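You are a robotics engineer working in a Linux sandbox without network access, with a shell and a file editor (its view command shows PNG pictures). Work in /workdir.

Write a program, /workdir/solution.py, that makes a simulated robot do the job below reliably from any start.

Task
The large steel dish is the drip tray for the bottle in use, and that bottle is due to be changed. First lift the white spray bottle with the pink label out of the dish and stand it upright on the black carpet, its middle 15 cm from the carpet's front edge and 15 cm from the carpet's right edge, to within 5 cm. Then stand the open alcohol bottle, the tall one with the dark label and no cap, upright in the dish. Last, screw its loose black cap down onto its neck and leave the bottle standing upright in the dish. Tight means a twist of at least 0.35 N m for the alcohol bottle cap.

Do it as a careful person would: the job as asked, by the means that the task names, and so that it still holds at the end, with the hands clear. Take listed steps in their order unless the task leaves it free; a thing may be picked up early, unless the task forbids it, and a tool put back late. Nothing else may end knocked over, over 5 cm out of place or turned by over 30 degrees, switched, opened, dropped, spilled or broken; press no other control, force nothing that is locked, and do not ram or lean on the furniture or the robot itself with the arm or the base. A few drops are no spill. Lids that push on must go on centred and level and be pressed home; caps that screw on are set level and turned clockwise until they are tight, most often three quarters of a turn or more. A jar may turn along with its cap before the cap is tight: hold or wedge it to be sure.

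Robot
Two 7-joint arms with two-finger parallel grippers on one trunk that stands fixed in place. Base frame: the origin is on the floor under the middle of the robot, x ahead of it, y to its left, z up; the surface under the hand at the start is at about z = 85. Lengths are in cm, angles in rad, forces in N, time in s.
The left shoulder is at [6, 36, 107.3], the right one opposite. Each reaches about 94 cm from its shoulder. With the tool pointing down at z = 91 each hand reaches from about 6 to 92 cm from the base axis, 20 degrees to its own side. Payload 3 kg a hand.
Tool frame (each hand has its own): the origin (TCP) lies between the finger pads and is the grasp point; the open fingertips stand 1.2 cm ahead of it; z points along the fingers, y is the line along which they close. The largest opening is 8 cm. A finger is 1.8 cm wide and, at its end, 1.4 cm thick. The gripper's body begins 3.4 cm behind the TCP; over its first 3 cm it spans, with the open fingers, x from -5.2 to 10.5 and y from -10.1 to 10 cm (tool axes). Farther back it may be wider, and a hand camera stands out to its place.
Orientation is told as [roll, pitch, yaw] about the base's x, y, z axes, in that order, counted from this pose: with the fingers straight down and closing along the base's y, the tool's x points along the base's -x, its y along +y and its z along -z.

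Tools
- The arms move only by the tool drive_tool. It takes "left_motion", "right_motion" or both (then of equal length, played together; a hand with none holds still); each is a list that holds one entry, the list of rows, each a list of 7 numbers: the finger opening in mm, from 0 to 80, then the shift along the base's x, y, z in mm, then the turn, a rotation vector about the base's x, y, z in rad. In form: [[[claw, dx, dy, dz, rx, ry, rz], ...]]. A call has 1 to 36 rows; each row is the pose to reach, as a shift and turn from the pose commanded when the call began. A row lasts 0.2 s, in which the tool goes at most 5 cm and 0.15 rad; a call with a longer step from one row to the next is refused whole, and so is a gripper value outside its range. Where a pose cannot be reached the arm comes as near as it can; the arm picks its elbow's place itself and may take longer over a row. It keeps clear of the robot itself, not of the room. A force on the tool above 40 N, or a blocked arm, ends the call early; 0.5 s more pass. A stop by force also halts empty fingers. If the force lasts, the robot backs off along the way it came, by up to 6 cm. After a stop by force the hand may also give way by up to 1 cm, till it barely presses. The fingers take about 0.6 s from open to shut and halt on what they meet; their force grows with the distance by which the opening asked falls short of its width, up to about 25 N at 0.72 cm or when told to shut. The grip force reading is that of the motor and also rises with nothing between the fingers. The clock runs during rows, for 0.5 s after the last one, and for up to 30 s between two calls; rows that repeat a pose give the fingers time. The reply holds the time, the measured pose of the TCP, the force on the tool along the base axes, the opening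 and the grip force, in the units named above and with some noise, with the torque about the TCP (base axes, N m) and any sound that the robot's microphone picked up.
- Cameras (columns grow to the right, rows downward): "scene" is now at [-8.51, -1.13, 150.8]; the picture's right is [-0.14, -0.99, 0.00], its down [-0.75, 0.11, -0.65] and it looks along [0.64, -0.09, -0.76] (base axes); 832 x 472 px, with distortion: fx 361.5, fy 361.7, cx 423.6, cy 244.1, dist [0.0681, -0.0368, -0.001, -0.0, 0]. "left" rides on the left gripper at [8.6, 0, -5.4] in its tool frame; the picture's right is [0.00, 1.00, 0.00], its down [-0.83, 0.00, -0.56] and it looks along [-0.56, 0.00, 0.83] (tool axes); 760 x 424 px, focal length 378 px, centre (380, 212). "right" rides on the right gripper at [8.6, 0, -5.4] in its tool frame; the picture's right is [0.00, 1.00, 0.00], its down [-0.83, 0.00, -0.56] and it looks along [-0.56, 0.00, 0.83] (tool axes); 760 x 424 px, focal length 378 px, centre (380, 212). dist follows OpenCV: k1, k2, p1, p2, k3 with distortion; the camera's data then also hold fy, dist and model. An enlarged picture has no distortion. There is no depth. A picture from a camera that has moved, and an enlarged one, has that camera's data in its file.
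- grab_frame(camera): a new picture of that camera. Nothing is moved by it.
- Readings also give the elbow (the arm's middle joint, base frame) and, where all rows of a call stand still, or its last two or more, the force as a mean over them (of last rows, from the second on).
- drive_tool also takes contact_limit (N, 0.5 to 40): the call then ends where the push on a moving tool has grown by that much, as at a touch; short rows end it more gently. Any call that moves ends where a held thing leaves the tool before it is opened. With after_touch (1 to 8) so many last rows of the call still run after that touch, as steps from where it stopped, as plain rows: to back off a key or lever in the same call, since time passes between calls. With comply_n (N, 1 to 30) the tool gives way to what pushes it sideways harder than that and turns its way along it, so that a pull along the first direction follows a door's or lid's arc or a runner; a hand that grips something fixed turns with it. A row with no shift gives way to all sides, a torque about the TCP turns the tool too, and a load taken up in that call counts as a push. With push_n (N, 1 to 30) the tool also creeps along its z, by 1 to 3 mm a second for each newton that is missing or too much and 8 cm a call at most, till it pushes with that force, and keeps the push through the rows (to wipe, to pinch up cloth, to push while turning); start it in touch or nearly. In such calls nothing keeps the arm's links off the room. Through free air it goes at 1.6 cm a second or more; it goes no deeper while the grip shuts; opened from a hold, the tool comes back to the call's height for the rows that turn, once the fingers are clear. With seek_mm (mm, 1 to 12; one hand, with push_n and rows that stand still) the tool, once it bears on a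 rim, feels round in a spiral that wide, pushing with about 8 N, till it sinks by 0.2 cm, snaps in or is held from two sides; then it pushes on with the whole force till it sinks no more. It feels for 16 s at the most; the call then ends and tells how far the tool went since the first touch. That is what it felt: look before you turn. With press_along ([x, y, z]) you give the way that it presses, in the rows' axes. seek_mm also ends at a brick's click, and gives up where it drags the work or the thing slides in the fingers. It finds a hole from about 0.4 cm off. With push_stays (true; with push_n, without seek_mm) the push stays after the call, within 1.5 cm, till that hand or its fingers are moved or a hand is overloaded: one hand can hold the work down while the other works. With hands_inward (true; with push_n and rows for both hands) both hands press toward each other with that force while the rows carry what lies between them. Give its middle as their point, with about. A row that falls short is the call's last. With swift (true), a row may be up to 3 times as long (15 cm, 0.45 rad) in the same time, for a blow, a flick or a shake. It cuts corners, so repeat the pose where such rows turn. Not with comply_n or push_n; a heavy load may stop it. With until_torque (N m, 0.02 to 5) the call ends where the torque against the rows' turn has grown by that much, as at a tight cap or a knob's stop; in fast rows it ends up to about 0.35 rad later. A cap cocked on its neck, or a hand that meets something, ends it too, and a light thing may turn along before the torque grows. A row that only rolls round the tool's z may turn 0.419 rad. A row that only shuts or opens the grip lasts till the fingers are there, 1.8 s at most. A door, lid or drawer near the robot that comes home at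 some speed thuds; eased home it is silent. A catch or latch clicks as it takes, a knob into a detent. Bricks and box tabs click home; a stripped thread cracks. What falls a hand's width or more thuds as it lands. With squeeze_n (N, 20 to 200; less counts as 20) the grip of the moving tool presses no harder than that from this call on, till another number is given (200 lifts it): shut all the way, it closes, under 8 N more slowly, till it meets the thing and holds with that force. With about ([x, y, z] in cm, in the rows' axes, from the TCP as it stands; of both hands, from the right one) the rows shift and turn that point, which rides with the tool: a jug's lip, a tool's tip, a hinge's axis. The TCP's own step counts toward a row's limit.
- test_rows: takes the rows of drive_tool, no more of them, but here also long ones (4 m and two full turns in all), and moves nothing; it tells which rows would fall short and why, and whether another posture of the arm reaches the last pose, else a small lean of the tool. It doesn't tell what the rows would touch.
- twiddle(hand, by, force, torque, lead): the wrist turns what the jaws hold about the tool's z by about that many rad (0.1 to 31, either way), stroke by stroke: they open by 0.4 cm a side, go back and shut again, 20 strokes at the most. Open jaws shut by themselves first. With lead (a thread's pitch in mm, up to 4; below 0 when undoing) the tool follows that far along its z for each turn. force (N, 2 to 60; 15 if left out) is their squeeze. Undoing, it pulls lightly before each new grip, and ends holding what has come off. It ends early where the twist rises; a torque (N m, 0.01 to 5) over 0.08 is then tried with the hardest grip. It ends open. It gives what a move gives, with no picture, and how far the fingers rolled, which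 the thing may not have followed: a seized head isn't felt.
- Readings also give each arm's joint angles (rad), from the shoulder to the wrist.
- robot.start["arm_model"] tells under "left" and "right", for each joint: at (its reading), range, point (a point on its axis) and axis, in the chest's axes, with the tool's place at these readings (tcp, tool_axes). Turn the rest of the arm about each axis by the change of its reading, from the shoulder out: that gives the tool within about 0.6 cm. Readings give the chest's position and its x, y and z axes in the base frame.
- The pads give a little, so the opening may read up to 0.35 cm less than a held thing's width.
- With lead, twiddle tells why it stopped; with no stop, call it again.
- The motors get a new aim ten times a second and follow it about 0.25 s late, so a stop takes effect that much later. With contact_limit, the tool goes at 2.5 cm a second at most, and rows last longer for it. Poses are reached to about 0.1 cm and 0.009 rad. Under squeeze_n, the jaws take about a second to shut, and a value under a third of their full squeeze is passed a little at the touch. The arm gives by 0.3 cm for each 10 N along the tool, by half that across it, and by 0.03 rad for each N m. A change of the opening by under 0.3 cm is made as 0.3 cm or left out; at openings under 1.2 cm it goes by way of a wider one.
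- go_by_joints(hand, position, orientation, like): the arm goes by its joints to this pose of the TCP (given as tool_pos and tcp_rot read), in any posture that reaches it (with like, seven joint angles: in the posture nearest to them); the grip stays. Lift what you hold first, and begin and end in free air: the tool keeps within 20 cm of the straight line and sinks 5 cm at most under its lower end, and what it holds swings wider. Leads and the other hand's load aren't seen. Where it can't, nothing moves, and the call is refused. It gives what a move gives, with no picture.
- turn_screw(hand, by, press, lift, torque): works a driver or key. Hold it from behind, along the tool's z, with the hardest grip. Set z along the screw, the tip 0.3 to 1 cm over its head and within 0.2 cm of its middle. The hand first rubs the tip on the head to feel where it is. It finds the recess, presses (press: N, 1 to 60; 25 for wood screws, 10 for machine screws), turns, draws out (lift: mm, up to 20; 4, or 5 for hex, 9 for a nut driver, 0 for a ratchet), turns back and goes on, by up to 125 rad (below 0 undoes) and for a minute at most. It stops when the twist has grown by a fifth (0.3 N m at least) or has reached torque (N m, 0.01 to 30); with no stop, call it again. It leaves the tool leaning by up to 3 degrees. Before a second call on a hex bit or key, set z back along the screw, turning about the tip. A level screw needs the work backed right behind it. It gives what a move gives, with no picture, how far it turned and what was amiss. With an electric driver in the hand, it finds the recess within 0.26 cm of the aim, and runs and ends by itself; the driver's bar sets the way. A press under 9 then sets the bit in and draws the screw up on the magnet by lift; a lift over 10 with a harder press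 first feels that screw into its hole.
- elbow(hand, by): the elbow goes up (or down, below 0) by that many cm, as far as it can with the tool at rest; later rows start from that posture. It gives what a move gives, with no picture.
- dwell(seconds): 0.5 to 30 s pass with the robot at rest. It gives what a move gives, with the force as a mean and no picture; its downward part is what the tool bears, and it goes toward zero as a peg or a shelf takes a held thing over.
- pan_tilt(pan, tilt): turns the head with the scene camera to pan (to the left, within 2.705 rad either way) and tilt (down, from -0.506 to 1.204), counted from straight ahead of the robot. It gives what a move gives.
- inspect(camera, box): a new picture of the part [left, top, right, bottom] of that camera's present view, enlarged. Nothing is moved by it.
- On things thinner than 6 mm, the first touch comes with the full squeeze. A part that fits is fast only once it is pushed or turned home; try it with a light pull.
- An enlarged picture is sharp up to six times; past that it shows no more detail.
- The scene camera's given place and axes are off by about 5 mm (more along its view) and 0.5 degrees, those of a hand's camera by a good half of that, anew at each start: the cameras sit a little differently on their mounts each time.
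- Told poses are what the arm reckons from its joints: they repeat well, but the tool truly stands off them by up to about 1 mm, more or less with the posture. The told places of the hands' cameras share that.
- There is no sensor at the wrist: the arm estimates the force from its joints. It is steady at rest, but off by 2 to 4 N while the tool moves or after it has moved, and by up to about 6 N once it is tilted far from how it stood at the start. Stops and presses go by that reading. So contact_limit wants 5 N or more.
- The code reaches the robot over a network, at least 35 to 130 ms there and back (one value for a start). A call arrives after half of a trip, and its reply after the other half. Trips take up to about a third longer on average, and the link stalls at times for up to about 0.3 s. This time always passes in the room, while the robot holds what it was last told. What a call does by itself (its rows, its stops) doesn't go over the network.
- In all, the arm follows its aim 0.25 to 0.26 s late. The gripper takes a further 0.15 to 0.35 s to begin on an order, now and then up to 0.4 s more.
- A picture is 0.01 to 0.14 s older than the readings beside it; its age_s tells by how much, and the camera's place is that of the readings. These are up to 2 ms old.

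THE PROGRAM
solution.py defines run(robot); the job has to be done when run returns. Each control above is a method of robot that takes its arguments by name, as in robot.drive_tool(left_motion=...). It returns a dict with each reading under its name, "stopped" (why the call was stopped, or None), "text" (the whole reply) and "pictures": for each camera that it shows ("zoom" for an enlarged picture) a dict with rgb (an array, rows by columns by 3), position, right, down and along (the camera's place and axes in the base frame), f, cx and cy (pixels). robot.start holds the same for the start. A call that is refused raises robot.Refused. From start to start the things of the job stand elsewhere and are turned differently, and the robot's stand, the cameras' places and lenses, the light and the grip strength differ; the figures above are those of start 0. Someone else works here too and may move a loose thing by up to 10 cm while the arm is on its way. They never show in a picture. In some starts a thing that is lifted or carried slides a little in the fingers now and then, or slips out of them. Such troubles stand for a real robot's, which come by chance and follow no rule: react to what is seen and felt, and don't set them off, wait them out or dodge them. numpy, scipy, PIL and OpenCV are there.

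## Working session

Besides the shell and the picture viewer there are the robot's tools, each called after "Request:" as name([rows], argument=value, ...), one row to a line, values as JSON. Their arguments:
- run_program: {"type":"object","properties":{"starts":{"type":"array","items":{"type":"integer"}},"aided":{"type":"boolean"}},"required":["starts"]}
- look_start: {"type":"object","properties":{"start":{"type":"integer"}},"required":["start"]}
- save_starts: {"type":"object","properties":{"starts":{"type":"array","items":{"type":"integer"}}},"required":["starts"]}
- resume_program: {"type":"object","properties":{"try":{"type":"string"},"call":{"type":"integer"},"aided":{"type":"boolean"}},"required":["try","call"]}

Start 0 reads:
t: 0.0
left_tool_pos: [46.57, 13.72, 127.07]
left_tcp_rot: [0.002, 0.002, 0.0]
left_ft_force: [0.0, 0.0, 0.0]
left_moment: [0.0, 0.0, 0.0]
left_finger_gap: 8.0
left_finger_force: 0.1
left_joint angles: [0.293, -0.29, 0.173, 1.866, 0.049, 1.564, 0.459]
left_elbow: [4.41, 35.01, 139.91]
right_tool_pos: [59.08, -29.37, 126.94]
right_tcp_rot: [0.0, 0.0, 0.0]
right_ft_force: [0.0, 0.0, 0.0]
right_moment: [0.0, 0.0, 0.0]
right_finger_gap: 8.0
right_finger_force: 0.0
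right_joint angles: [0.073, -0.061, 0.049, 1.63, 0.003, 1.573, 0.122]
right_elbow: [12.3, -35.11, 139.29]
chest position: [0.01, -0.02, 107.29]
chest axes: [[1.0, -0.0002, 0.0], [0.0002, 1.0, 0.0], [0.0, 0.0, 1.0]]
head pan, tilt: [-0.143, 0.864]
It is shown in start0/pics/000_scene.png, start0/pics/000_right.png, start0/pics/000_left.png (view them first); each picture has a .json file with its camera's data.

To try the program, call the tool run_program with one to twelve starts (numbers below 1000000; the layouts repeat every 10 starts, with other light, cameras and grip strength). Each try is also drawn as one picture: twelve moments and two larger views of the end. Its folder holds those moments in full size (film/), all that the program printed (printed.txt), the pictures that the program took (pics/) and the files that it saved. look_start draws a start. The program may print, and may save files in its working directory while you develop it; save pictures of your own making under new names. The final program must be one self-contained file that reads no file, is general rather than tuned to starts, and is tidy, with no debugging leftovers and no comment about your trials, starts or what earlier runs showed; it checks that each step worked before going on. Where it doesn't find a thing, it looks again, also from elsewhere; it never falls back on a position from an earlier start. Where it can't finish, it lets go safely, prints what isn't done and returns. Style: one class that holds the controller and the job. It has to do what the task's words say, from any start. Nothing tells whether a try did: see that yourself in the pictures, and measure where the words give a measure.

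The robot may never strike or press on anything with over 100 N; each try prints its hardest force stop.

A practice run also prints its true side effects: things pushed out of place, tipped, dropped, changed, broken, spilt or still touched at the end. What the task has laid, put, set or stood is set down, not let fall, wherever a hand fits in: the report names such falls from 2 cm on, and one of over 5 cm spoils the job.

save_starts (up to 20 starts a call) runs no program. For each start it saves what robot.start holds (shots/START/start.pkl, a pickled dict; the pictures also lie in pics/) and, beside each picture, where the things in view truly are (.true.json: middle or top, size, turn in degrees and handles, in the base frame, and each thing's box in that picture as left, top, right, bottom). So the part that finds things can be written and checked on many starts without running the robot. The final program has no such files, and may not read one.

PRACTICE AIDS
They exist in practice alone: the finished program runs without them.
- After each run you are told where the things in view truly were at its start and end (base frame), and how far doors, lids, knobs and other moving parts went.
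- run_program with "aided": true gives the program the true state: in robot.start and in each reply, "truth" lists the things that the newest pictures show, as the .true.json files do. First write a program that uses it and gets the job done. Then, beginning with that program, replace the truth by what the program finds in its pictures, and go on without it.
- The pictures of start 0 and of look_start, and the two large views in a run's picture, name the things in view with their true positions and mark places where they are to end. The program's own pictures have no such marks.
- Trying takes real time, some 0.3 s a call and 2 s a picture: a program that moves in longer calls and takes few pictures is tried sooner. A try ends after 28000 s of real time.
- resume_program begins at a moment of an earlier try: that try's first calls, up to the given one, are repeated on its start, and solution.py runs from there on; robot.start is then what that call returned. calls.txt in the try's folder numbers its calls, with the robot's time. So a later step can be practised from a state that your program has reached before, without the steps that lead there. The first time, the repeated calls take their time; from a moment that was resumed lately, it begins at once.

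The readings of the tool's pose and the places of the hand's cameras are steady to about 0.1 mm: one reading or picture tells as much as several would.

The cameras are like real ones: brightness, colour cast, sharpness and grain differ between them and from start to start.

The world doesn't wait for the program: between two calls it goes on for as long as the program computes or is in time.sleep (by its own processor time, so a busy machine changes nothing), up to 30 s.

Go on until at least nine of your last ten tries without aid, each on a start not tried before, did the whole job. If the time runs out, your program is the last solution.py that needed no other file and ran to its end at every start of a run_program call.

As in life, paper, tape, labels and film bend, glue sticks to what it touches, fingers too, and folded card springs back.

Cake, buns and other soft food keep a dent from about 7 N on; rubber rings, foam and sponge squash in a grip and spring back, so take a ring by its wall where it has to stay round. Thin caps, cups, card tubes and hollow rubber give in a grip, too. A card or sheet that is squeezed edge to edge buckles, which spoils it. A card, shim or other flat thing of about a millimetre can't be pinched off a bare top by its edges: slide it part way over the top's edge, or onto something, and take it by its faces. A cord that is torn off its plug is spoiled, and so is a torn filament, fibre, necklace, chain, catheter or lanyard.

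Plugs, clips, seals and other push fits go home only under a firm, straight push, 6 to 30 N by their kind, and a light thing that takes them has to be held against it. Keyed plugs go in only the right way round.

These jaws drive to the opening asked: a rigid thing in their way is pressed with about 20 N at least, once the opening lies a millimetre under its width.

```bash
cd /workdir; ls -laR . | head -50; for f in start0/pics/*.json; do echo $f; cat $f; echo; done; nproc; python3 -V
```

```text
.:
total 16
drwxr-xr-x  4 agent agent 4096 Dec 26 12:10 .
drwxr-xr-x 22 root  root  4096 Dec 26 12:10 ..
drwxr-xr-x  2 agent agent 4096 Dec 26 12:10 pics
drwxr-xr-x  3 agent agent 4096 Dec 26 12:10 start0

./pics:
total 8
drwxr-xr-x 2 agent agent 4096 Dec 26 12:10 .
drwxr-xr-x 4 agent agent 4096 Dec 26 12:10 ..

./start0:
total 12
drwxr-xr-x 3 agent agent 4096 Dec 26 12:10 .
drwxr-xr-x 4 agent agent 4096 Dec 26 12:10 ..
drwxr-xr-x 2 agent agent 4096 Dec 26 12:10 pics

./start0/pics:
total 1520
drwxr-xr-x 2 agent agent   4096 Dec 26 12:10 .
drwxr-xr-x 3 agent agent   4096 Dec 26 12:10 ..
-rw-r--r-- 1 agent agent    195 Jan  1  1970 000_left.json
-rw-r--r-- 1 agent agent 513840 Jan  1  1970 000_left.png
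-rw-r--r-- 1 agent agent    193 Jan  1  1970 000_right.json
-rw-r--r-- 1 agent agent 498495 Jan  1  1970 000_right.png
-rw-r--r-- 1 agent agent    271 Jan  1  1970 000_scene.json
-rw-r--r-- 1 agent agent 518325 Jan  1  1970 000_scene.png
start0/pics/000_left.json
{"position": [38.01, 13.69, 132.47], "right": [0.0004, 1.0, -0.0003], "down": [0.8275, -0.0001, 0.5615], "along": [0.5615, -0.0005, -0.8275], "f": 377.5, "cx": 380.0, "cy": 212.0, "age_s": 0.047}
start0/pics/000_right.json
{"position": [50.47, -29.39, 132.32], "right": [-0.0, 1.0, -0.0013], "down": [0.8268, 0.0008, 0.5624], "along": [0.5624, -0.0011, -0.8268], "f": 377.5, "cx": 380.0, "cy": 212.0, "age_s": 0.042}
start0/pics/000_scene.json
{"position": [-8.51, -1.13, 150.8], "right": [-0.1428, -0.9897, 0.0], "down": [-0.7531, 0.1087, -0.6488], "along": [0.6422, -0.0927, -0.7609], "f": 361.5, "cx": 423.6, "cy": 244.1, "fy": 361.7, "dist": [0.0681, -0.0368, -0.001, -0.0, 0], "model": "radial", "age_s": 0.04}
2
Python 3.13.15
```

View /workdir/start0/pics/000_scene.png

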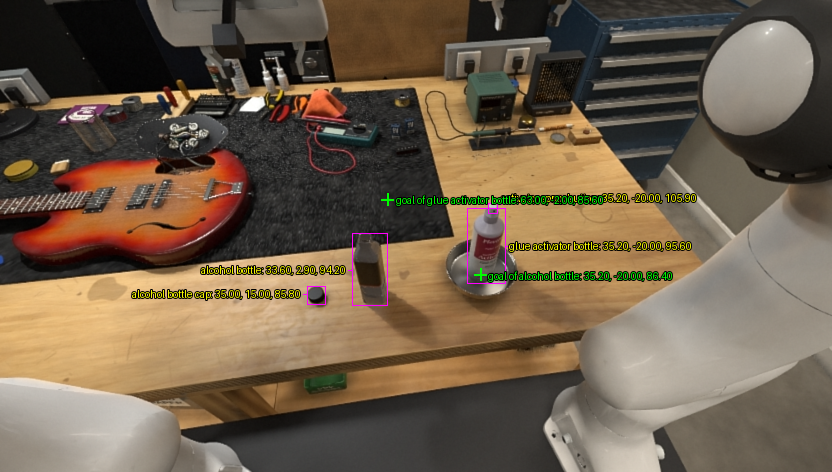

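View /workdir/start0/pics/000_right.png

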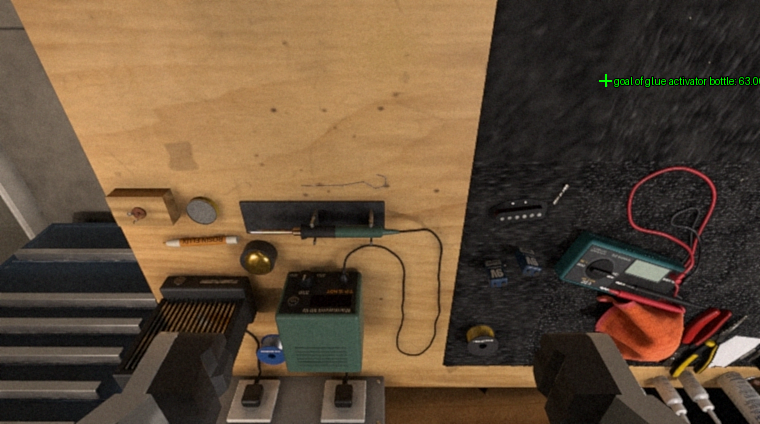

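View /workdir/start0/pics/000_left.png

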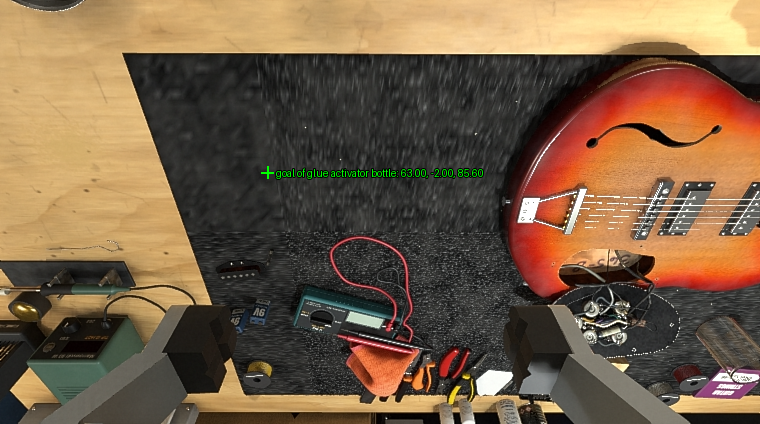

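Request:
save_starts(starts=[0,1,2,3,4,5,6,7,8,9,10,11,12,13,14,15,16,17,18,19])

```text
shots/0: start.pkl, pics/000_scene.true.json, pics/000_right.true.json, pics/000_left.true.json
shots/1: start.pkl, pics/000_scene.true.json, pics/000_right.true.json, pics/000_left.true.json
shots/2: start.pkl, pics/000_scene.true.json, pics/000_right.true.json, pics/000_left.true.json
shots/3: start.pkl, pics/000_scene.true.json, pics/000_right.true.json, pics/000_left.true.json
shots/4: start.pkl, pics/000_scene.true.json, pics/000_right.true.json, pics/000_left.true.json
shots/5: start.pkl, pics/000_scene.true.json, pics/000_right.true.json, pics/000_left.true.json
shots/6: start.pkl, pics/000_scene.true.json, pics/000_right.true.json, pics/000_left.true.json
shots/7: start.pkl, pics/000_scene.true.json, pics/000_right.true.json, pics/000_left.true.json
shots/8: start.pkl, pics/000_scene.true.json, pics/000_right.true.json, pics/000_left.true.json
shots/9: start.pkl, pics/000_scene.true.json, pics/000_right.true.json, pics/000_left.true.json
shots/10: start.pkl, pics/000_scene.true.json, pics/000_right.true.json, pics/000_left.true.json
shots/11: start.pkl, pics/000_scene.true.json, pics/000_right.true.json, pics/000_left.true.json
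shots/12: start.pkl, pics/000_scene.true.json, pics/000_right.true.json, pics/000_left.true.json
shots/13: start.pkl, pics/000_scene.true.json, pics/000_right.true.json, pics/000_left.true.json
shots/14: start.pkl, pics/000_scene.true.json, pics/000_right.true.json, pics/000_left.true.json
shots/15: start.pkl, pics/000_scene.true.json, pics/000_right.true.json, pics/000_left.true.json
shots/16: start.pkl, pics/000_scene.true.json, pics/000_right.true.json, pics/000_left.true.json
shots/17: start.pkl, pics/000_scene.true.json, pics/000_right.true.json, pics/000_left.true.json
shots/18: start.pkl, pics/000_scene.true.json, pics/000_right.true.json, pics/000_left.true.json
shots/19: start.pkl, pics/000_scene.true.json, pics/000_right.true.json, pics/000_left.true.json
```

```bash
cd /workdir; ls shots/0 shots/0/pics; cat shots/0/pics/000_scene.true.json; echo; cat shots/0/pics/000_left.true.json; echo; python3 -c "
import pickle
s=pickle.load(open('shots/0/start.pkl','rb'))
for k,v in s.items():
    if k=='pictures':
        for c,p in v.items(): print(c,{a:(b if a!='rgb' else b.shape) for a,b in p.items()})
    else: print(k,repr(v))
"; pip list 2>/dev/null
```

```text
shots/0:
pics
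start.pkl

shots/0/pics:
000_left.json
000_left.png
000_left.true.json
000_right.json
000_right.png
000_right.true.json
000_scene.json
000_scene.png
000_scene.true.json
{"time_s": 0.0, "things": [{"name": "glue activator bottle", "centre": [35.2, -20.0, 95.6], "size": [5.6, 5.6, 18.5], "yaw": -90.0, "tilt": 0, "foot_top_z": [86.4, 104.9], "box": [467, 208, 505, 283]}, {"name": "black bench carpet", "top": [64.0, 5.0, 85.6], "size": [34.0, 26.0], "yaw": -90.0}, {"name": "alcohol bottle", "centre": [33.6, 2.9, 94.2], "size": [4.6, 4.6, 18.4], "yaw": 76.0, "tilt": 0, "foot_top_z": [85.0, 103.4], "box": [352, 233, 387, 305]}, {"name": "parts dish", "top": [35.2, -20.0, 86.4], "size": [9.4, 9.4], "yaw": -90.0}, {"name": "activator spray button", "centre": [35.2, -20.0, 105.9], "handles": [[35.2, -20.0, 106.6]], "moves": "slides", "axis": [0.0, 0.0, -1.0], "now": -0.0, "shut_open": [0.0, 0.4], "box": [488, 203, 497, 213]}, {"name": "alcohol bottle cap", "centre": [35.0, 15.0, 85.8], "size": [3.3, 3.3, 1.7], "yaw": -90.0, "tilt": 0, "foot_top_z": [85.0, 86.7], "box": [307, 286, 325, 304]}]}
{"time_s": 0.0, "things": [{"name": "glue activator bottle", "centre": [35.2, -20.0, 95.6], "size": [5.6, 5.6, 18.5], "yaw": -90.0, "tilt": 0, "foot_top_z": [86.4, 104.9]}, {"name": "black bench carpet", "top": [64.0, 5.0, 85.6], "size": [34.0, 26.0], "yaw": -90.0}, {"name": "alcohol bottle", "centre": [33.6, 2.9, 94.2], "size": [4.6, 4.6, 18.4], "yaw": 76.0, "tilt": 0, "foot_top_z": [85.0, 103.4]}, {"name": "parts dish", "top": [35.2, -20.0, 86.4], "size": [9.4, 9.4], "yaw": -90.0}, {"name": "activator spray button", "centre": [35.2, -20.0, 105.9], "handles": [[35.2, -20.0, 106.6]], "moves": "slides", "axis": [0.0, 0.0, -1.0], "now": -0.0, "shut_open": [0.0, 0.4]}, {"name": "alcohol bottle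 cap", "centre": [35.0, 15.0, 85.8], "size": [3.3, 3.3, 1.7], "yaw": -90.0, "tilt": 0, "foot_top_z": [85.0, 86.7]}]}
stopped None
text 't: 0.0\nleft_tool_pos: [46.57, 13.72, 127.07]\nleft_tcp_rot: [0.002, 0.002, 0.0]\nleft_ft_force: [0.0, 0.0, 0.0]\nleft_moment: [0.0, 0.0, 0.0]\nleft_finger_gap: 8.0\nleft_finger_force: 0.1\nleft_joint angles: [0.293, -0.29, 0.173, 1.866, 0.049, 1.564, 0.459]\nleft_elbow: [4.41, 35.01, 139.91]\nright_tool_pos: [59.08, -29.37, 126.94]\nright_tcp_rot: [0.0, 0.0, 0.0]\nright_ft_force: [0.0, 0.0, 0.0]\nright_moment: [0.0, 0.0, 0.0]\nright_finger_gap: 8.0\nright_finger_force: 0.0\nright_joint angles: [0.073, -0.061, 0.049, 1.63, 0.003, 1.573, 0.122]\nright_elbow: [12.3, -35.11, 139.29]\nchest position: [0.01, -0.02, 107.29]\nchest axes: [[1.0, -0.0002, 0.0], [0.0002, 1.0, 0.0], [0.0, 0.0, 1.0]]\nhead pan, tilt: [-0.143, 0.864]'
t 0.0
left_tool_pos [46.57, 13.72, 127.07]
left_tcp_rot [0.002, 0.002, 0.0]
left_ft_force [0.0, 0.0, 0.0]
left_moment [0.0, 0.0, 0.0]
left_finger_gap 8.0
left_finger_force 0.1
left_joint angles [0.293, -0.29, 0.173, 1.866, 0.049, 1.564, 0.459]
left_elbow [4.41, 35.01, 139.91]
right_tool_pos [59.08, -29.37, 126.94]
right_tcp_rot [0.0, 0.0, 0.0]
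right_ft_force [0.0, 0.0, 0.0]
right_moment [0.0, 0.0, 0.0]
right_finger_gap 8.0
right_finger_force 0.0
right_joint angles [0.073, -0.061, 0.049, 1.63, 0.003, 1.573, 0.122]
right_elbow [12.3, -35.11, 139.29]
chest position [0.01, -0.02, 107.29]
chest axes [[1.0, -0.0002, 0.0], [0.0002, 1.0, 0.0], [0.0, 0.0, 1.0]]
head pan, tilt [-0.143, 0.864]
scene {'position': array([ -8.51,  -1.13, 150.8 ]), 'right': array([-0.1428, -0.9897,  0.    ]), 'down': array([-0.7531,  0.1087, -0.6488]), 'along': array([ 0.6422, -0.0927, -0.7609]), 'f': 361.5, 'cx': 423.6, 'cy': 244.1, 'fy': 361.7, 'dist': array([ 0.0681, -0.0368, -0.001 , -0.    ,  0.    ]), 'model': 'radial', 'age_s': 0.04, 'rgb': (472, 832, 3)}
right {'position': array([ 50.47, -29.39, 132.32]), 'right': array([-0.    ,  1.    , -0.0013]), 'down': array([8.268e-01, 8.000e-04, 5.624e-01]), 'along': array([ 0.5624, -0.0011, -0.8268]), 'f': 377.5, 'cx': 380.0, 'cy': 212.0, 'age_s': 0.042, 'rgb': (424, 760, 3)}
left {'position': array([ 38.01,  13.69, 132.47]), 'right': array([ 4.e-04,  1.e+00, -3.e-04]), 'down': array([ 8.275e-01, -1.000e-04,  5.615e-01]), 'along': array([ 5.615e-01, -5.000e-04, -8.275e-01]), 'f': 377.5, 'cx': 380.0, 'cy': 212.0, 'age_s': 0.047, 'rgb': (424, 760, 3)}
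arm_model {'left': {'at': [0.29322, -0.29025, 0.17349, 1.86593, 0.04869, 1.56364, 0.45902], 'range': [[-2.86234, 2.86234], [-1.72788, 1.72788], [-2.86234, 2.86234], [0.10472, 3.03687], [-2.86234, 2.86234], [-0.57596, 3.12414], [-3.64774, 2.07694]], 'point': [[6.0, 36.0, 0.0], [6.0, 36.0, 0.0], [-2.66, 38.61, 30.28], [4.39, 35.0, 32.6], [38.69, 17.58, 40.49], [38.69, 17.58, 40.49], [46.57, 13.7, 29.78]], 'axis': [[0.0, 0.0, -1.0], [0.2891, 0.9573, 0.0], [0.2739, -0.0827, -0.9582], [0.4431, 0.8951, 0.0494], [-0.8964, 0.4432, 0.0091], [0.4432, 0.8964, 0.0007], [0.0014, -0.0015, 1.0]], 'slides': [False, False, False, False, False, False, False], 'tcp': [46.55, 13.71, 19.78], 'tool_axes': [[-1.0, 0.0003, 0.0014], [0.0003, 1.0, 0.0015], [-0.0014, 0.0015, -1.0]]}, 'right': {'at': [0.0733, -0.06074, 0.04869, 1.63031, 0.00332, 1.57219, 0.122], 'range': [[-2.86234, 2.86234], [-1.72788, 1.72788], [-2.86234, 2.86234], [0.10472, 3.03687], [-2.86234, 2.86234], [-0.57596, 3.12414], [-3.64774, 2.07694]], 'point': [[6.0, -36.0, 0.0], [6.0, -36.0, 0.0], [4.08, -36.14, 31.54], [12.26, -35.14, 32.04], [50.36, -30.45, 40.34], [50.36, -30.45, 40.34], [59.09, -29.37, 29.64]], 'axis': [[0.0, 0.0, 1.0], [-0.0732, 0.9973, 0.0], [-0.0606, -0.0044, 0.9982], [-0.1216, 0.9926, -0.003], [0.9926, 0.1216, 0.0013], [-0.1216, 0.9926, 0.0004], [-0.0001, 0.0004, -1.0]], 'slides': [False, False, False, False, False, False, False], 'tcp': [59.09, -29.37, 19.64], 'tool_axes': [[-1.0, 0.0002, 0.0001], [0.0001, 1.0, 0.0004], [-0.0001, 0.0004, -1.0]]}}
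```

```bash
cd /workdir; python3 -c "
import json,pickle
for i in range(20):
    t=json.load(open(f'shots/{i}/pics/000_scene.true.json'))
    s=pickle.load(open(f'shots/{i}/start.pkl','rb'))
    print(i,s['left_tool_pos'],s['right_tool_pos'],s['head pan, tilt'],s['chest position'],s['pictures']['scene']['position'],s['pictures']['scene']['f'],s['pictures']['left']['f'])
    for th in t['things']:
        if 'button' in th['name']: continue
        print('   ',th['name'],th.get('centre',th.get('top')),th['size'],th['yaw'],th.get('foot_top_z'))
"
python3 -c "
from PIL import Image
for k in range(2):
    W=Image.new('RGB',(832*2,472*3))
    for i in range(6):
        j=k*6+i
        W.paste(Image.open(f'shots/{j}/pics/000_scene.png'),((i%2)*832,(i//2)*472))
    W.save(f'/tmp/m{k}.png')
"
```

```text
0 [46.57, 13.72, 127.07] [59.08, -29.37, 126.94] [-0.143, 0.864] [0.01, -0.02, 107.29] [ -8.51  -1.13 150.8 ] 361.5 377.5
    glue activator bottle [35.2, -20.0, 95.6] [5.6, 5.6, 18.5] -90.0 [86.4, 104.9]
    black bench carpet [64.0, 5.0, 85.6] [34.0, 26.0] -90.0 None
    alcohol bottle [33.6, 2.9, 94.2] [4.6, 4.6, 18.4] 76.0 [85.0, 103.4]
    parts dish [35.2, -20.0, 86.4] [9.4, 9.4] -90.0 None
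    alcohol bottle cap [35.0, 15.0, 85.8] [3.3, 3.3, 1.7] -90.0 [85.0, 86.7]
1 [48.15, 6.0, 127.52] [46.78, -33.6, 118.38] [-0.201, 0.887] [0.0, -0.01, 107.3] [ -8.71  -1.56 150.63] 357.6 377.5
    glue activator bottle [35.2, -25.0, 95.6] [5.6, 5.6, 18.5] -90.0 [86.4, 104.9]
    black bench carpet [64.0, 0.0, 85.6] [34.0, 26.0] -90.0 None
    alcohol bottle [35.1, -12.8, 94.2] [4.6, 4.6, 18.4] 58.0 [85.0, 103.4]
    parts dish [35.2, -25.0, 86.4] [9.4, 9.4] -90.0 None
    steel parts dish [35.2, -25.0, 87.1] [15.0, 14.6, 4.2] -90.0 [85.0, 89.2]
    alcohol bottle cap [35.0, 10.0, 85.8] [3.3, 3.3, 1.7] -90.0 [85.0, 86.7]
2 [59.13, 15.79, 118.67] [56.38, -37.44, 125.21] [-0.087, 0.901] [-0.01, 0.02, 107.31] [ -8.65  -0.67 150.52] 341.6 377.5
    glue activator bottle [40.2, -20.0, 95.6] [5.6, 5.6, 18.5] -90.0 [86.4, 104.9]
    black bench carpet [69.0, 5.0, 85.6] [34.0, 26.0] -90.0 None
    alcohol bottle [41.8, -1.4, 94.2] [4.6, 4.6, 18.4] -106.0 [85.0, 103.4]
    parts dish [40.2, -20.0, 86.4] [9.4, 9.4] -90.0 None
    alcohol bottle cap [40.0, 15.0, 85.8] [3.3, 3.3, 1.7] -90.0 [85.0, 86.7]
3 [62.65, 23.98, 127.21] [52.69, -23.51, 127.2] [0.131, 0.808] [0.01, 0.02, 107.31] [ -8.2    1.08 151.26] 337.3 377.5
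    glue activator bottle [35.2, -20.0, 95.6] [5.6, 5.6, 18.5] -90.0 [86.4, 104.9]
    black bench carpet [64.0, 5.0, 85.6] [34.0, 26.0] -90.0 None
    alcohol bottle [34.2, 1.3, 94.2] [4.6, 4.6, 18.4] -150.0 [85.0, 103.4]
    parts dish [35.2, -20.0, 86.4] [9.4, 9.4] -90.0 None
    steel parts dish [35.2, -20.0, 87.1] [15.0, 14.6, 4.2] -90.0 [85.0, 89.2]
4 [61.42, 26.97, 123.07] [57.34, -20.17, 118.27] [-0.175, 0.937] [0.02, -0.0, 107.3] [ -8.96  -1.32 150.24] 325.7 377.5
    glue activator bottle [40.2, -20.0, 95.6] [5.6, 5.6, 18.5] -90.0 [86.4, 104.9]
    black bench carpet [69.0, 5.0, 85.6] [34.0, 26.0] -90.0 None
    alcohol bottle [42.3, 9.0, 94.2] [4.6, 4.6, 18.4] 73.0 [85.0, 103.4]
    parts dish [40.2, -20.0, 86.4] [9.4, 9.4] -90.0 None
    steel parts dish [40.2, -20.0, 87.1] [15.0, 14.6, 4.2] -90.0 [85.0, 89.2]
    cored solder wire [82.7, -34.9, 85.1] [12.4, 2.6, 0.2] -87.0 [85.0, 85.2]Traceback (most recent call last):
  File "<string>", line 9, in <module>
    print('   ',th['name'],th.get('centre',th.get('top')),th['size'],th['yaw'],th.get('foot_top_z'))
                                                          ~~^^^^^^^^
KeyError: 'size'
```

View /tmp/m0.png

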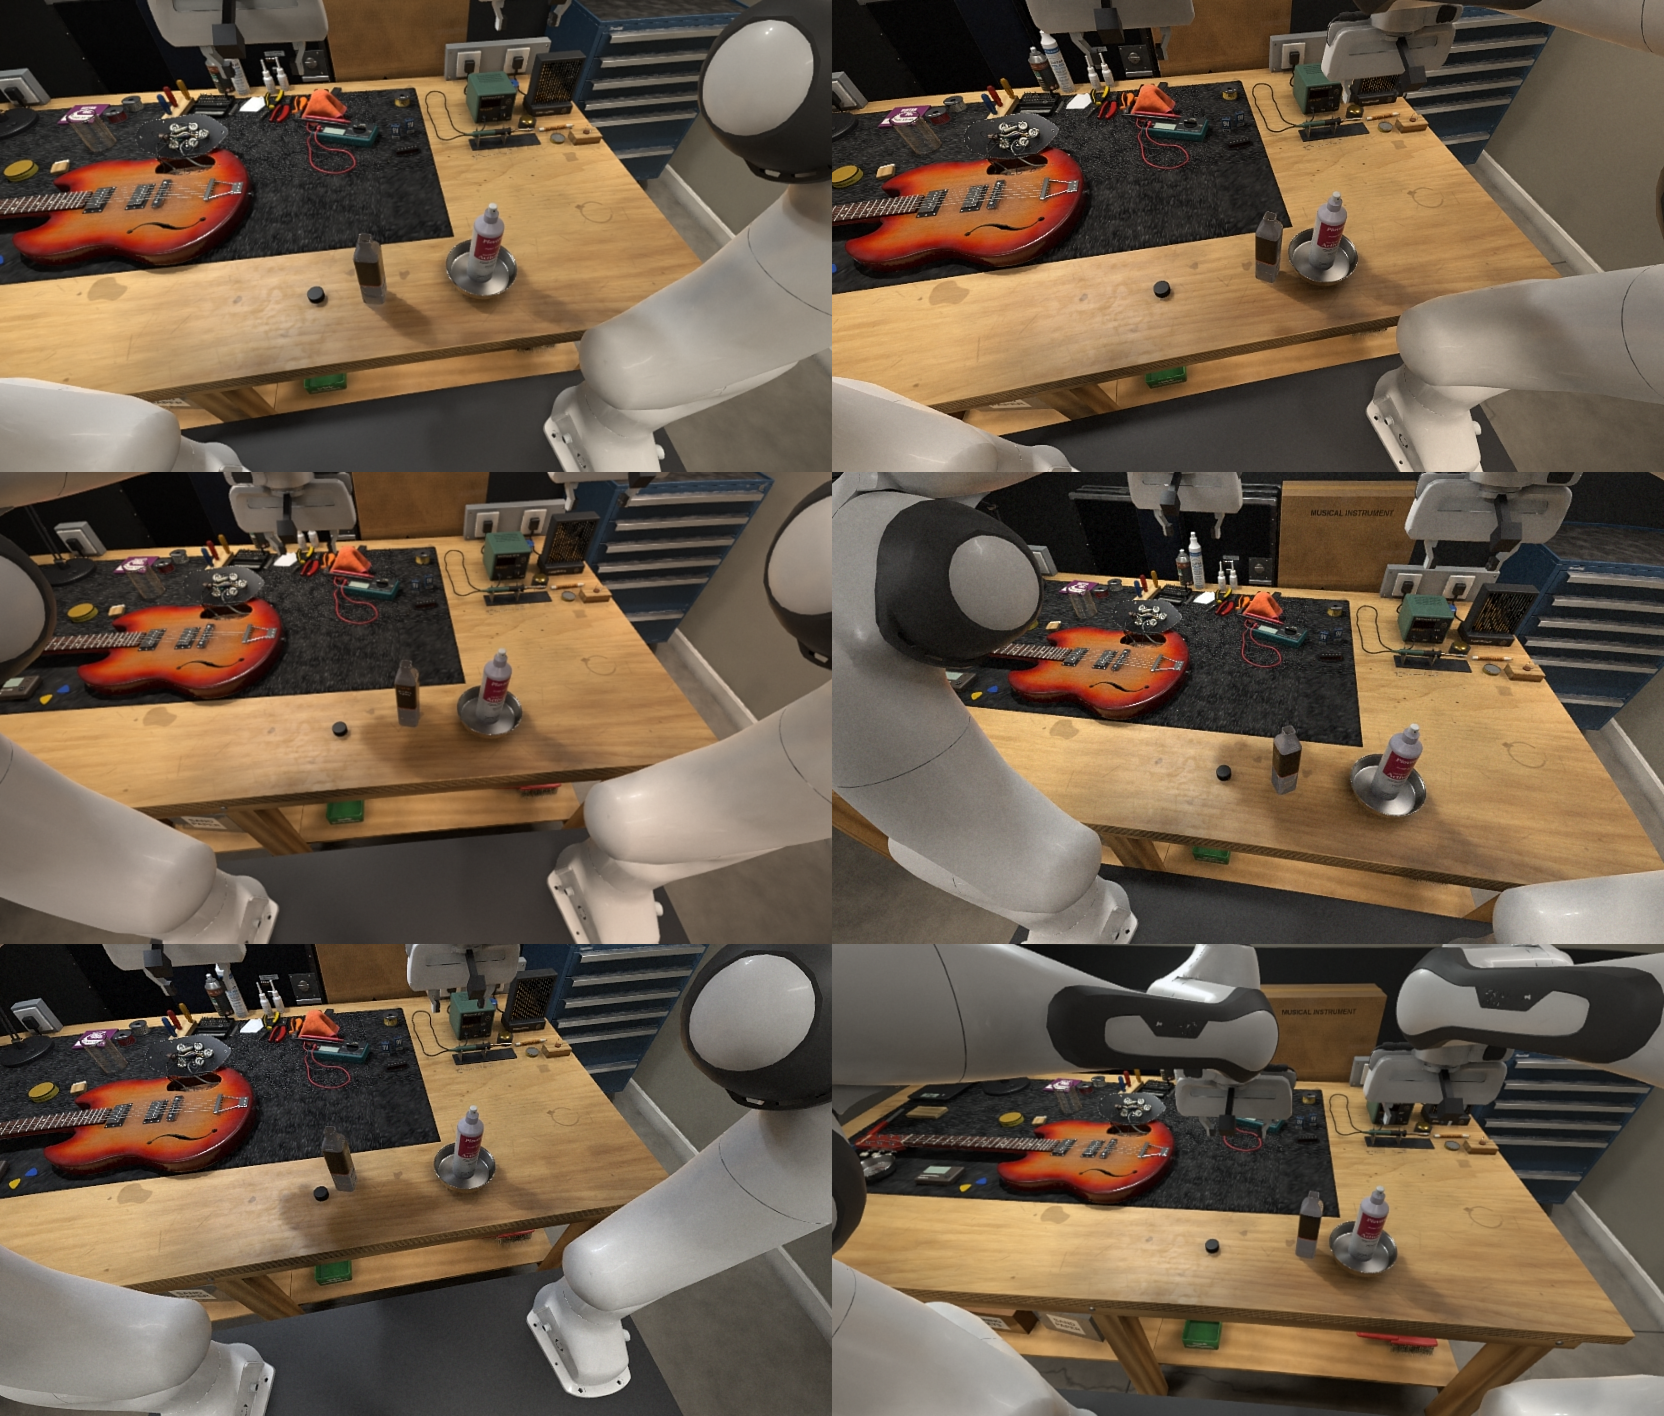

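View /tmp/m1.png

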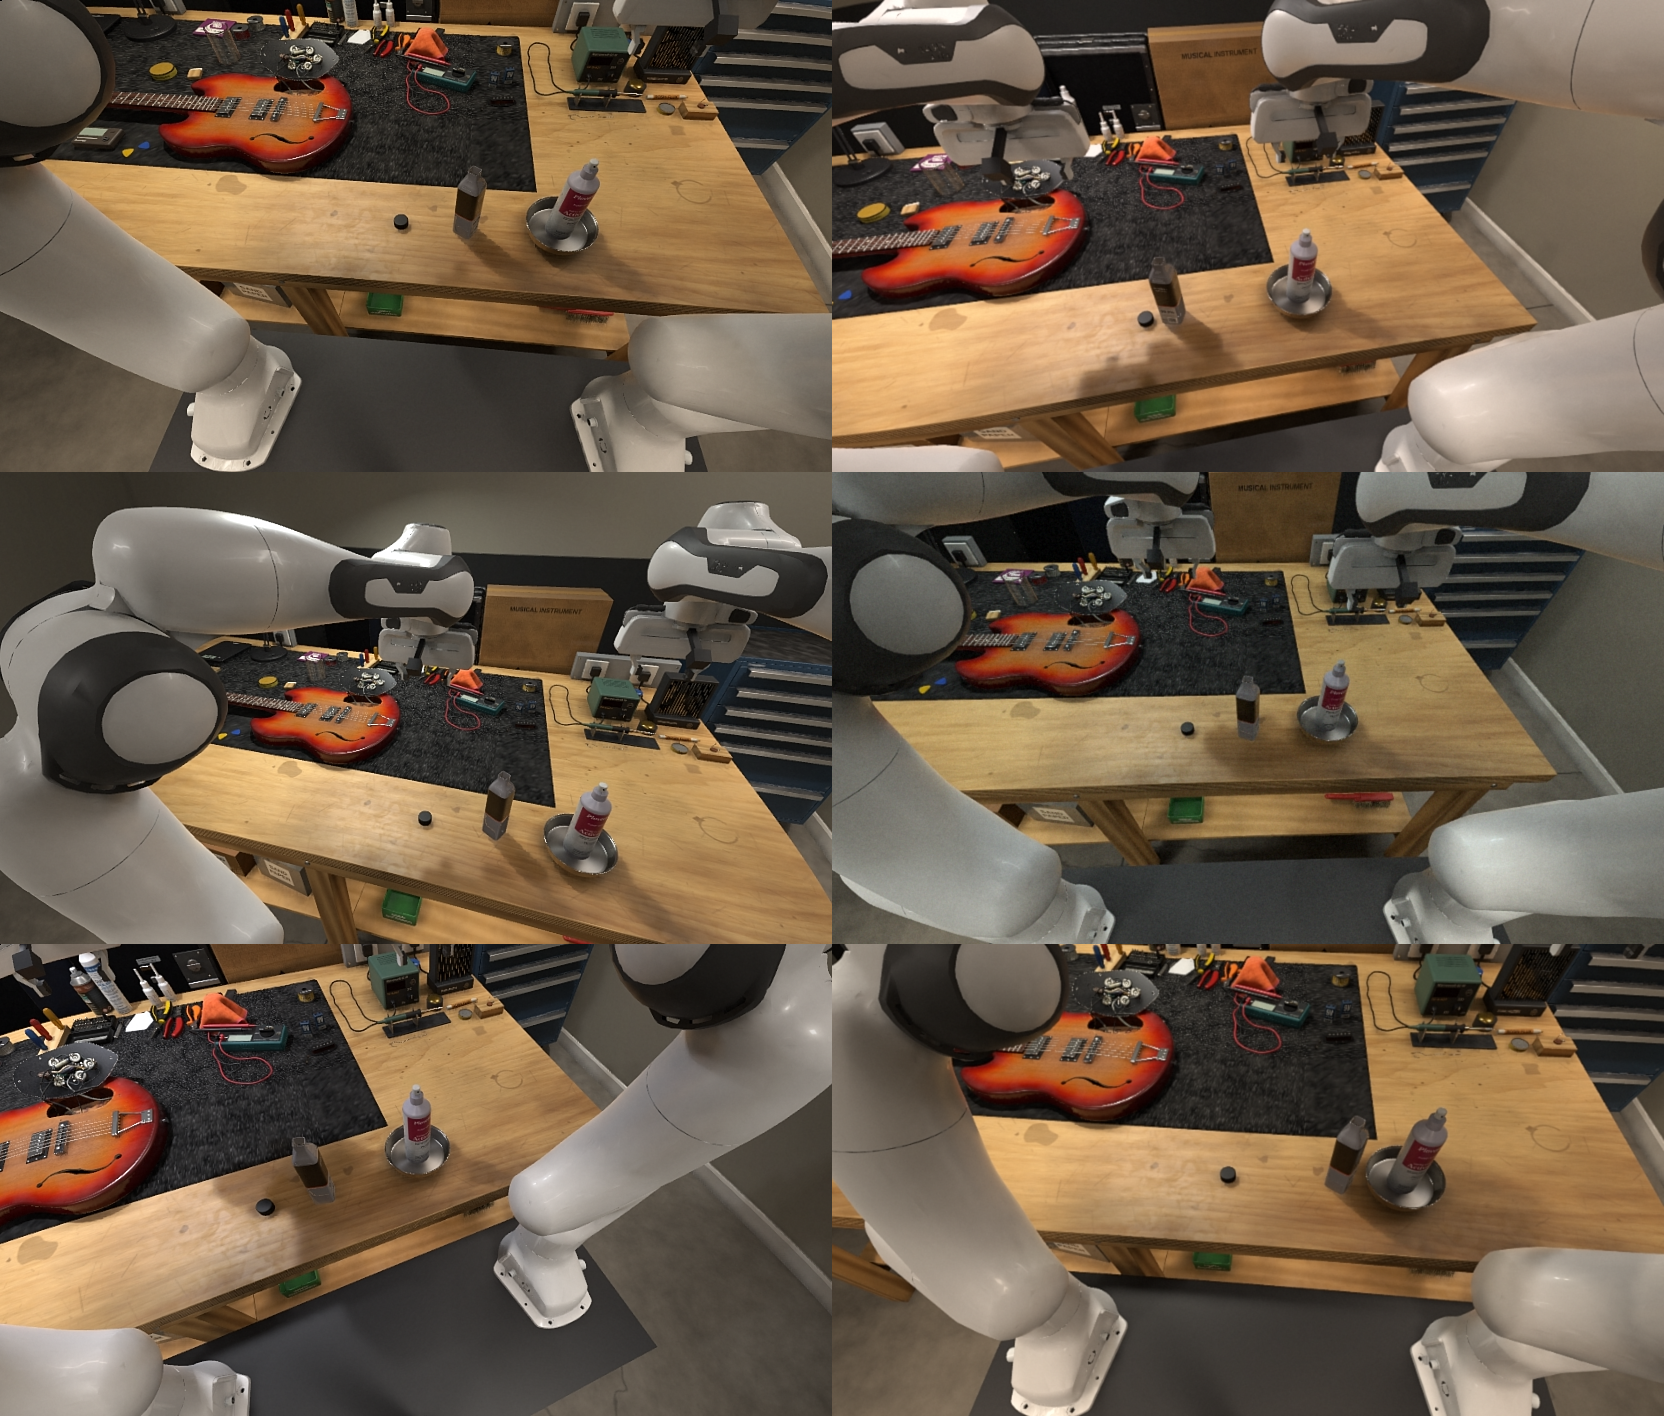

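```bash
cd /workdir; python3 -c "
import json,pickle
for i in range(20):
    s=pickle.load(open(f'shots/{i}/start.pkl','rb'))
    print(i,s['left_tool_pos'],s['left_tcp_rot'],s['right_tool_pos'],s['right_tcp_rot'],s['head pan, tilt'],s['pictures']['scene']['f'])
    seen={}
    for c in ['scene','left','right']:
      for th in json.load(open(f'shots/{i}/pics/000_{c}.true.json'))['things']:
        seen[th['name']]=th
    if i<11:
      for n,th in seen.items():
        if 'button' in th['name']: continue
        print('   ',th['name'],th.get('centre',th.get('top')),th.get('size'),th.get('yaw'),th.get('foot_top_z'))
    else:
      th=seen['alcohol bottle'];print('   ',th['centre'],th['yaw'])
"

```

```text
0 [46.57, 13.72, 127.07] [0.002, 0.002, 0.0] [59.08, -29.37, 126.94] [0.0, 0.0, 0.0] [-0.143, 0.864] 361.5
    glue activator bottle [35.2, -20.0, 95.6] [5.6, 5.6, 18.5] -90.0 [86.4, 104.9]
    black bench carpet [64.0, 5.0, 85.6] [34.0, 26.0] -90.0 None
    alcohol bottle [33.6, 2.9, 94.2] [4.6, 4.6, 18.4] 76.0 [85.0, 103.4]
    parts dish [35.2, -20.0, 86.4] [9.4, 9.4] -90.0 None
    alcohol bottle cap [35.0, 15.0, 85.8] [3.3, 3.3, 1.7] -90.0 [85.0, 86.7]
1 [48.15, 6.0, 127.52] [0.0, 0.0, 0.0] [46.78, -33.6, 118.38] [0.0, 0.0, 0.002] [-0.201, 0.887] 357.6
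    glue activator bottle [35.2, -25.0, 95.6] [5.6, 5.6, 18.5] -90.0 [86.4, 104.9]
    black bench carpet [64.0, 0.0, 85.6] [34.0, 26.0] -90.0 None
    alcohol bottle [35.1, -12.8, 94.2] [4.6, 4.6, 18.4] 58.0 [85.0, 103.4]
    parts dish [35.2, -25.0, 86.4] [9.4, 9.4] -90.0 None
    steel parts dish [35.2, -25.0, 87.1] [15.0, 14.6, 4.2] -90.0 [85.0, 89.2]
    alcohol bottle cap [35.0, 10.0, 85.8] [3.3, 3.3, 1.7] -90.0 [85.0, 86.7]
2 [59.13, 15.79, 118.67] [0.0, 0.0, 0.0] [56.38, -37.44, 125.21] [0.0, 0.002, 0.0] [-0.087, 0.901] 341.6
    glue activator bottle [40.2, -20.0, 95.6] [5.6, 5.6, 18.5] -90.0 [86.4, 104.9]
    black bench carpet [69.0, 5.0, 85.6] [34.0, 26.0] -90.0 None
    alcohol bottle [41.8, -1.4, 94.2] [4.6, 4.6, 18.4] -106.0 [85.0, 103.4]
    parts dish [40.2, -20.0, 86.4] [9.4, 9.4] -90.0 None
    alcohol bottle cap [40.0, 15.0, 85.8] [3.3, 3.3, 1.7] -90.0 [85.0, 86.7]
3 [62.65, 23.98, 127.21] [0.0, -0.002, 0.0] [52.69, -23.51, 127.2] [0.004, 0.0, -0.002] [0.131, 0.808] 337.3
    glue activator bottle [35.2, -20.0, 95.6] [5.6, 5.6, 18.5] -90.0 [86.4, 104.9]
    black bench carpet [64.0, 5.0, 85.6] [34.0, 26.0] -90.0 None
    alcohol bottle [34.2, 1.3, 94.2] [4.6, 4.6, 18.4] -150.0 [85.0, 103.4]
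    parts dish [35.2, -20.0, 86.4] [9.4, 9.4] -90.0 None
    steel parts dish [35.2, -20.0, 87.1] [15.0, 14.6, 4.2] -90.0 [85.0, 89.2]
4 [61.42, 26.97, 123.07] [0.0, 0.0, 0.0] [57.34, -20.17, 118.27] [-0.002, 0.002, 0.0] [-0.175, 0.937] 325.7
    glue activator bottle [40.2, -20.0, 95.6] [5.6, 5.6, 18.5] -90.0 [86.4, 104.9]
    black bench carpet [69.0, 5.0, 85.6] [34.0, 26.0] -90.0 None
    alcohol bottle [42.3, 9.0, 94.2] [4.6, 4.6, 18.4] 73.0 [85.0, 103.4]
    parts dish [40.2, -20.0, 86.4] [9.4, 9.4] -90.0 None
    steel parts dish [40.2, -20.0, 87.1] [15.0, 14.6, 4.2] -90.0 [85.0, 89.2]
    cored solder wire [82.7, -34.9, 85.1] [12.4, 2.6, 0.2] -87.0 [85.0, 85.2]
    grey jack lead [83.5, 45.5, 89.4] None None None
    alcohol bottle cap [40.0, 15.0, 85.8] [3.3, 3.3, 1.7] -90.0 [85.0, 86.7]
    single coil pickup [86.5, -9.6, 86.3] [8.4, 2.9, 1.5] -82.0 [85.6, 87.1]
    amplifier fuse [84.0, -4.0, 85.9] [3.2, 0.6, 0.6] -20.0 [85.6, 86.2]
5 [47.81, 8.21, 116.97] [0.0, 0.0, 0.0] [48.74, -23.74, 120.21] [-0.002, 0.0, 0.002] [0.072, 0.721] 346.9
    glue activator bottle [45.2, -20.0, 95.6] [5.6, 5.6, 18.5] -90.0 [86.4, 104.9]
    black bench carpet [74.0, 5.0, 85.6] [34.0, 26.0] -90.0 None
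    alcohol bottle [45.8, -7.5, 94.2] [4.6, 4.6, 18.4] 170.0 [85.0, 103.4]
    parts dish [45.2, -20.0, 86.4] [9.4, 9.4] -90.0 None
    alcohol bottle cap [45.0, 15.0, 85.8] [3.3, 3.3, 1.7] -90.0 [85.0, 86.7]
    steel parts dish [45.2, -20.0, 87.1] [15.0, 14.6, 4.2] -90.0 [85.0, 89.2]
6 [54.69, 11.65, 127.51] [0.0, 0.0, 0.0] [50.37, -31.99, 120.94] [0.0, 0.0, 0.0] [0.091, 0.97] 352.4
    glue activator bottle [40.2, -25.0, 95.6] [5.6, 5.6, 18.5] -90.0 [86.4, 104.9]
    black bench carpet [69.0, 0.0, 85.6] [34.0, 26.0] -90.0 None
    alcohol bottle [39.6, -4.7, 94.2] [4.6, 4.6, 18.4] 60.0 [85.0, 103.4]
    parts dish [40.2, -25.0, 86.4] [9.4, 9.4] -90.0 None
    steel parts dish [40.2, -25.0, 87.1] [15.0, 14.6, 4.2] -90.0 [85.0, 89.2]
    alcohol bottle cap [40.0, 10.0, 85.8] [3.3, 3.3, 1.7] -90.0 [85.0, 86.7]
7 [50.49, 26.77, 117.8] [0.0, 0.0, 0.0] [47.62, -20.69, 119.05] [0.0, 0.0, 0.0] [-0.178, 0.763] 340.0
    glue activator bottle [40.2, -20.0, 95.6] [5.6, 5.6, 18.5] -90.0 [86.4, 104.9]
    black bench carpet [69.0, 5.0, 85.6] [34.0, 26.0] -90.0 None
    alcohol bottle [40.1, 8.9, 94.2] [4.6, 4.6, 18.4] -16.0 [85.0, 103.4]
    parts dish [40.2, -20.0, 86.4] [9.4, 9.4] -90.0 None
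    steel parts dish [40.2, -20.0, 87.1] [15.0, 14.6, 4.2] -90.0 [85.0, 89.2]
    alcohol bottle cap [40.0, 15.0, 85.8] [3.3, 3.3, 1.7] -90.0 [85.0, 86.7]
8 [55.44, 17.76, 119.64] [0.0, 0.002, 0.0] [63.43, -29.39, 123.02] [0.0, 0.0, -0.002] [0.243, 0.602] 327.8
    glue activator bottle [45.2, -20.0, 95.6] [5.6, 5.6, 18.5] -90.0 [86.4, 104.9]
    black bench carpet [74.0, 5.0, 85.6] [34.0, 26.0] -90.0 None
    alcohol bottle [46.3, -1.9, 94.2] [4.6, 4.6, 18.4] 148.0 [85.0, 103.4]
    parts dish [45.2, -20.0, 86.4] [9.4, 9.4] -90.0 None
    alcohol bottle cap [45.0, 15.0, 85.8] [3.3, 3.3, 1.7] -90.0 [85.0, 86.7]
    steel parts dish [45.2, -20.0, 87.1] [15.0, 14.6, 4.2] -90.0 [85.0, 89.2]
9 [62.32, 15.66, 117.39] [0.0, 0.0, 0.0] [49.09, -25.39, 117.6] [0.0, -0.002, 0.001] [-0.035, 0.848] 327.7
    glue activator bottle [45.2, -20.0, 95.6] [5.6, 5.6, 18.5] -90.0 [86.4, 104.9]
    black bench carpet [74.0, 5.0, 85.6] [34.0, 26.0] -90.0 None
    alcohol bottle [43.8, -0.4, 94.2] [4.6, 4.6, 18.4] 69.0 [85.0, 103.4]
    parts dish [45.2, -20.0, 86.4] [9.4, 9.4] -90.0 None
    steel parts dish [45.2, -20.0, 87.1] [15.0, 14.6, 4.2] -90.0 [85.0, 89.2]
    alcohol bottle cap [45.0, 15.0, 85.8] [3.3, 3.3, 1.7] -90.0 [85.0, 86.7]
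10 [62.81, 26.15, 120.78] [0.0, 0.0, 0.0] [56.41, -30.72, 117.65] [0.0, 0.0, 0.0] [-0.398, 1.011] 331.5
    glue activator bottle [35.2, -20.0, 95.6] [5.6, 5.6, 18.5] -90.0 [86.4, 104.9]
    black bench carpet [64.0, 5.0, 85.6] [34.0, 26.0] -90.0 None
    alcohol bottle [33.6, 2.9, 94.2] [4.6, 4.6, 18.4] 76.0 [85.0, 103.4]
    parts dish [35.2, -20.0, 86.4] [9.4, 9.4] -90.0 None
    cored solder wire [77.7, -34.9, 85.1] [12.4, 2.6, 0.2] -87.0 [85.0, 85.2]
    steel parts dish [35.2, -20.0, 87.1] [15.0, 14.6, 4.2] -90.0 [85.0, 89.2]
    soldering iron [83.5, -37.8, 88.9] [21.5, 1.8, 1.8] -90.0 [88.0, 89.8]
    grey jack lead [78.5, 45.5, 89.4] None None None
    thin ground lead [77.0, 50.2, 88.4] None None None
    test lead [85.5, 14.9, 86.3] None None None
    soldering iron cradle [83.5, -39.7, 87.3] [21.5, 6.0, 4.6] -90.0 [85.0, 89.6]
    wired control plate [84.6, 50.3, 94.1] [22.6, 13.5, 3.8] -84.0 [88.8, 99.3]
    braided pickup lead [77.3, 53.0, 88.9] None None None
    test lead plug [92.2, 17.1, 88.8] [0.9, 1.9, 2.7] -110.0 [87.4, 90.1]
11 [60.0, 0.96, 122.02] [0.0, 0.0, 0.0] [46.6, -39.16, 125.27] [0.0, 0.0, 0.0] [0.075, 0.986] 376.0
    [35.1, -12.8, 94.2] 58.0
12 [53.6, 17.31, 120.16] [0.0, 0.0, 0.0] [48.94, -23.88, 117.76] [0.0, 0.0, 0.0] [0.031, 0.88] 324.2
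    [41.8, -1.4, 94.2] -106.0
13 [57.08, 23.62, 127.4] [0.0, -0.002, -0.002] [45.83, -29.45, 117.89] [0.0, 0.0, 0.0] [-0.318, 0.925] 353.2
    [34.2, 1.3, 94.2] -150.0
14 [59.09, 28.32, 124.55] [0.0, 0.002, -0.002] [62.02, -28.36, 117.01] [0.0, 0.0, 0.0] [0.185, 0.651] 325.1
    [42.3, 9.0, 94.2] 73.0
15 [47.92, 7.6, 125.14] [0.0, 0.0, 0.0] [47.25, -33.87, 126.28] [0.0, 0.0, 0.0] [-0.094, 0.935] 323.7
    [45.8, -7.5, 94.2] 170.0
16 [56.72, 15.17, 119.19] [0.0, 0.0, 0.0] [53.88, -40.9, 118.18] [0.0, 0.0, 0.0] [-0.227, 0.888] 327.2
    [39.6, -4.7, 94.2] 60.0
17 [54.78, 20.05, 119.16] [0.002, 0.0, 0.0] [58.72, -20.3, 122.69] [0.0, 0.0, 0.0] [-0.024, 0.922] 350.5
    [40.1, 8.9, 94.2] -16.0
18 [54.93, 18.13, 121.25] [0.0, 0.0, 0.002] [44.41, -29.43, 117.12] [0.0, 0.0, 0.0] [0.115, 0.899] 375.4
    [46.3, -1.9, 94.2] 148.0
19 [53.3, 12.11, 121.64] [0.0, 0.002, 0.0] [56.58, -33.61, 126.72] [0.0, 0.0, 0.0] [0.028, 0.759] 324.5
    [43.8, -0.4, 94.2] 69.0
```

```bash
cd /workdir; cat > solution.py <<'EOF'
import numpy as np
def run(robot):
    r=robot.inspect(camera='scene',box=[430,190,560,310])
    print(r['text'])
    print({k:(v if k!='rgb' else v.shape) for k,v in r['pictures']['zoom'].items()})
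    r=robot.inspect(camera='scene',box=[290,220,430,320])
    print({k:(v if k!='rgb' else v.shape) for k,v in r['pictures']['zoom'].items()})
    r=robot.pan_tilt(pan=0.0,tilt=0.45)
    print(r['text'], list(r.get('pictures',{})))
    r=robot.drive_tool(left_motion=[[[80,0,0,0,0,0,0.1*i] for i in range(1,17)]])
    print(r['text'], list(r.get('pictures',{})))
    r=robot.grab_frame(camera='scene')
    print(r['text'], list(r.get('pictures',{})))
    r=robot.inspect(camera='scene',box=[220,100,460,300])
    r=robot.test_rows(left_motion=[[[80,100*i,0,0,0,0,0] for i in range(1,8)]])
    print(r)
EOF
```

```text
(no output)
```

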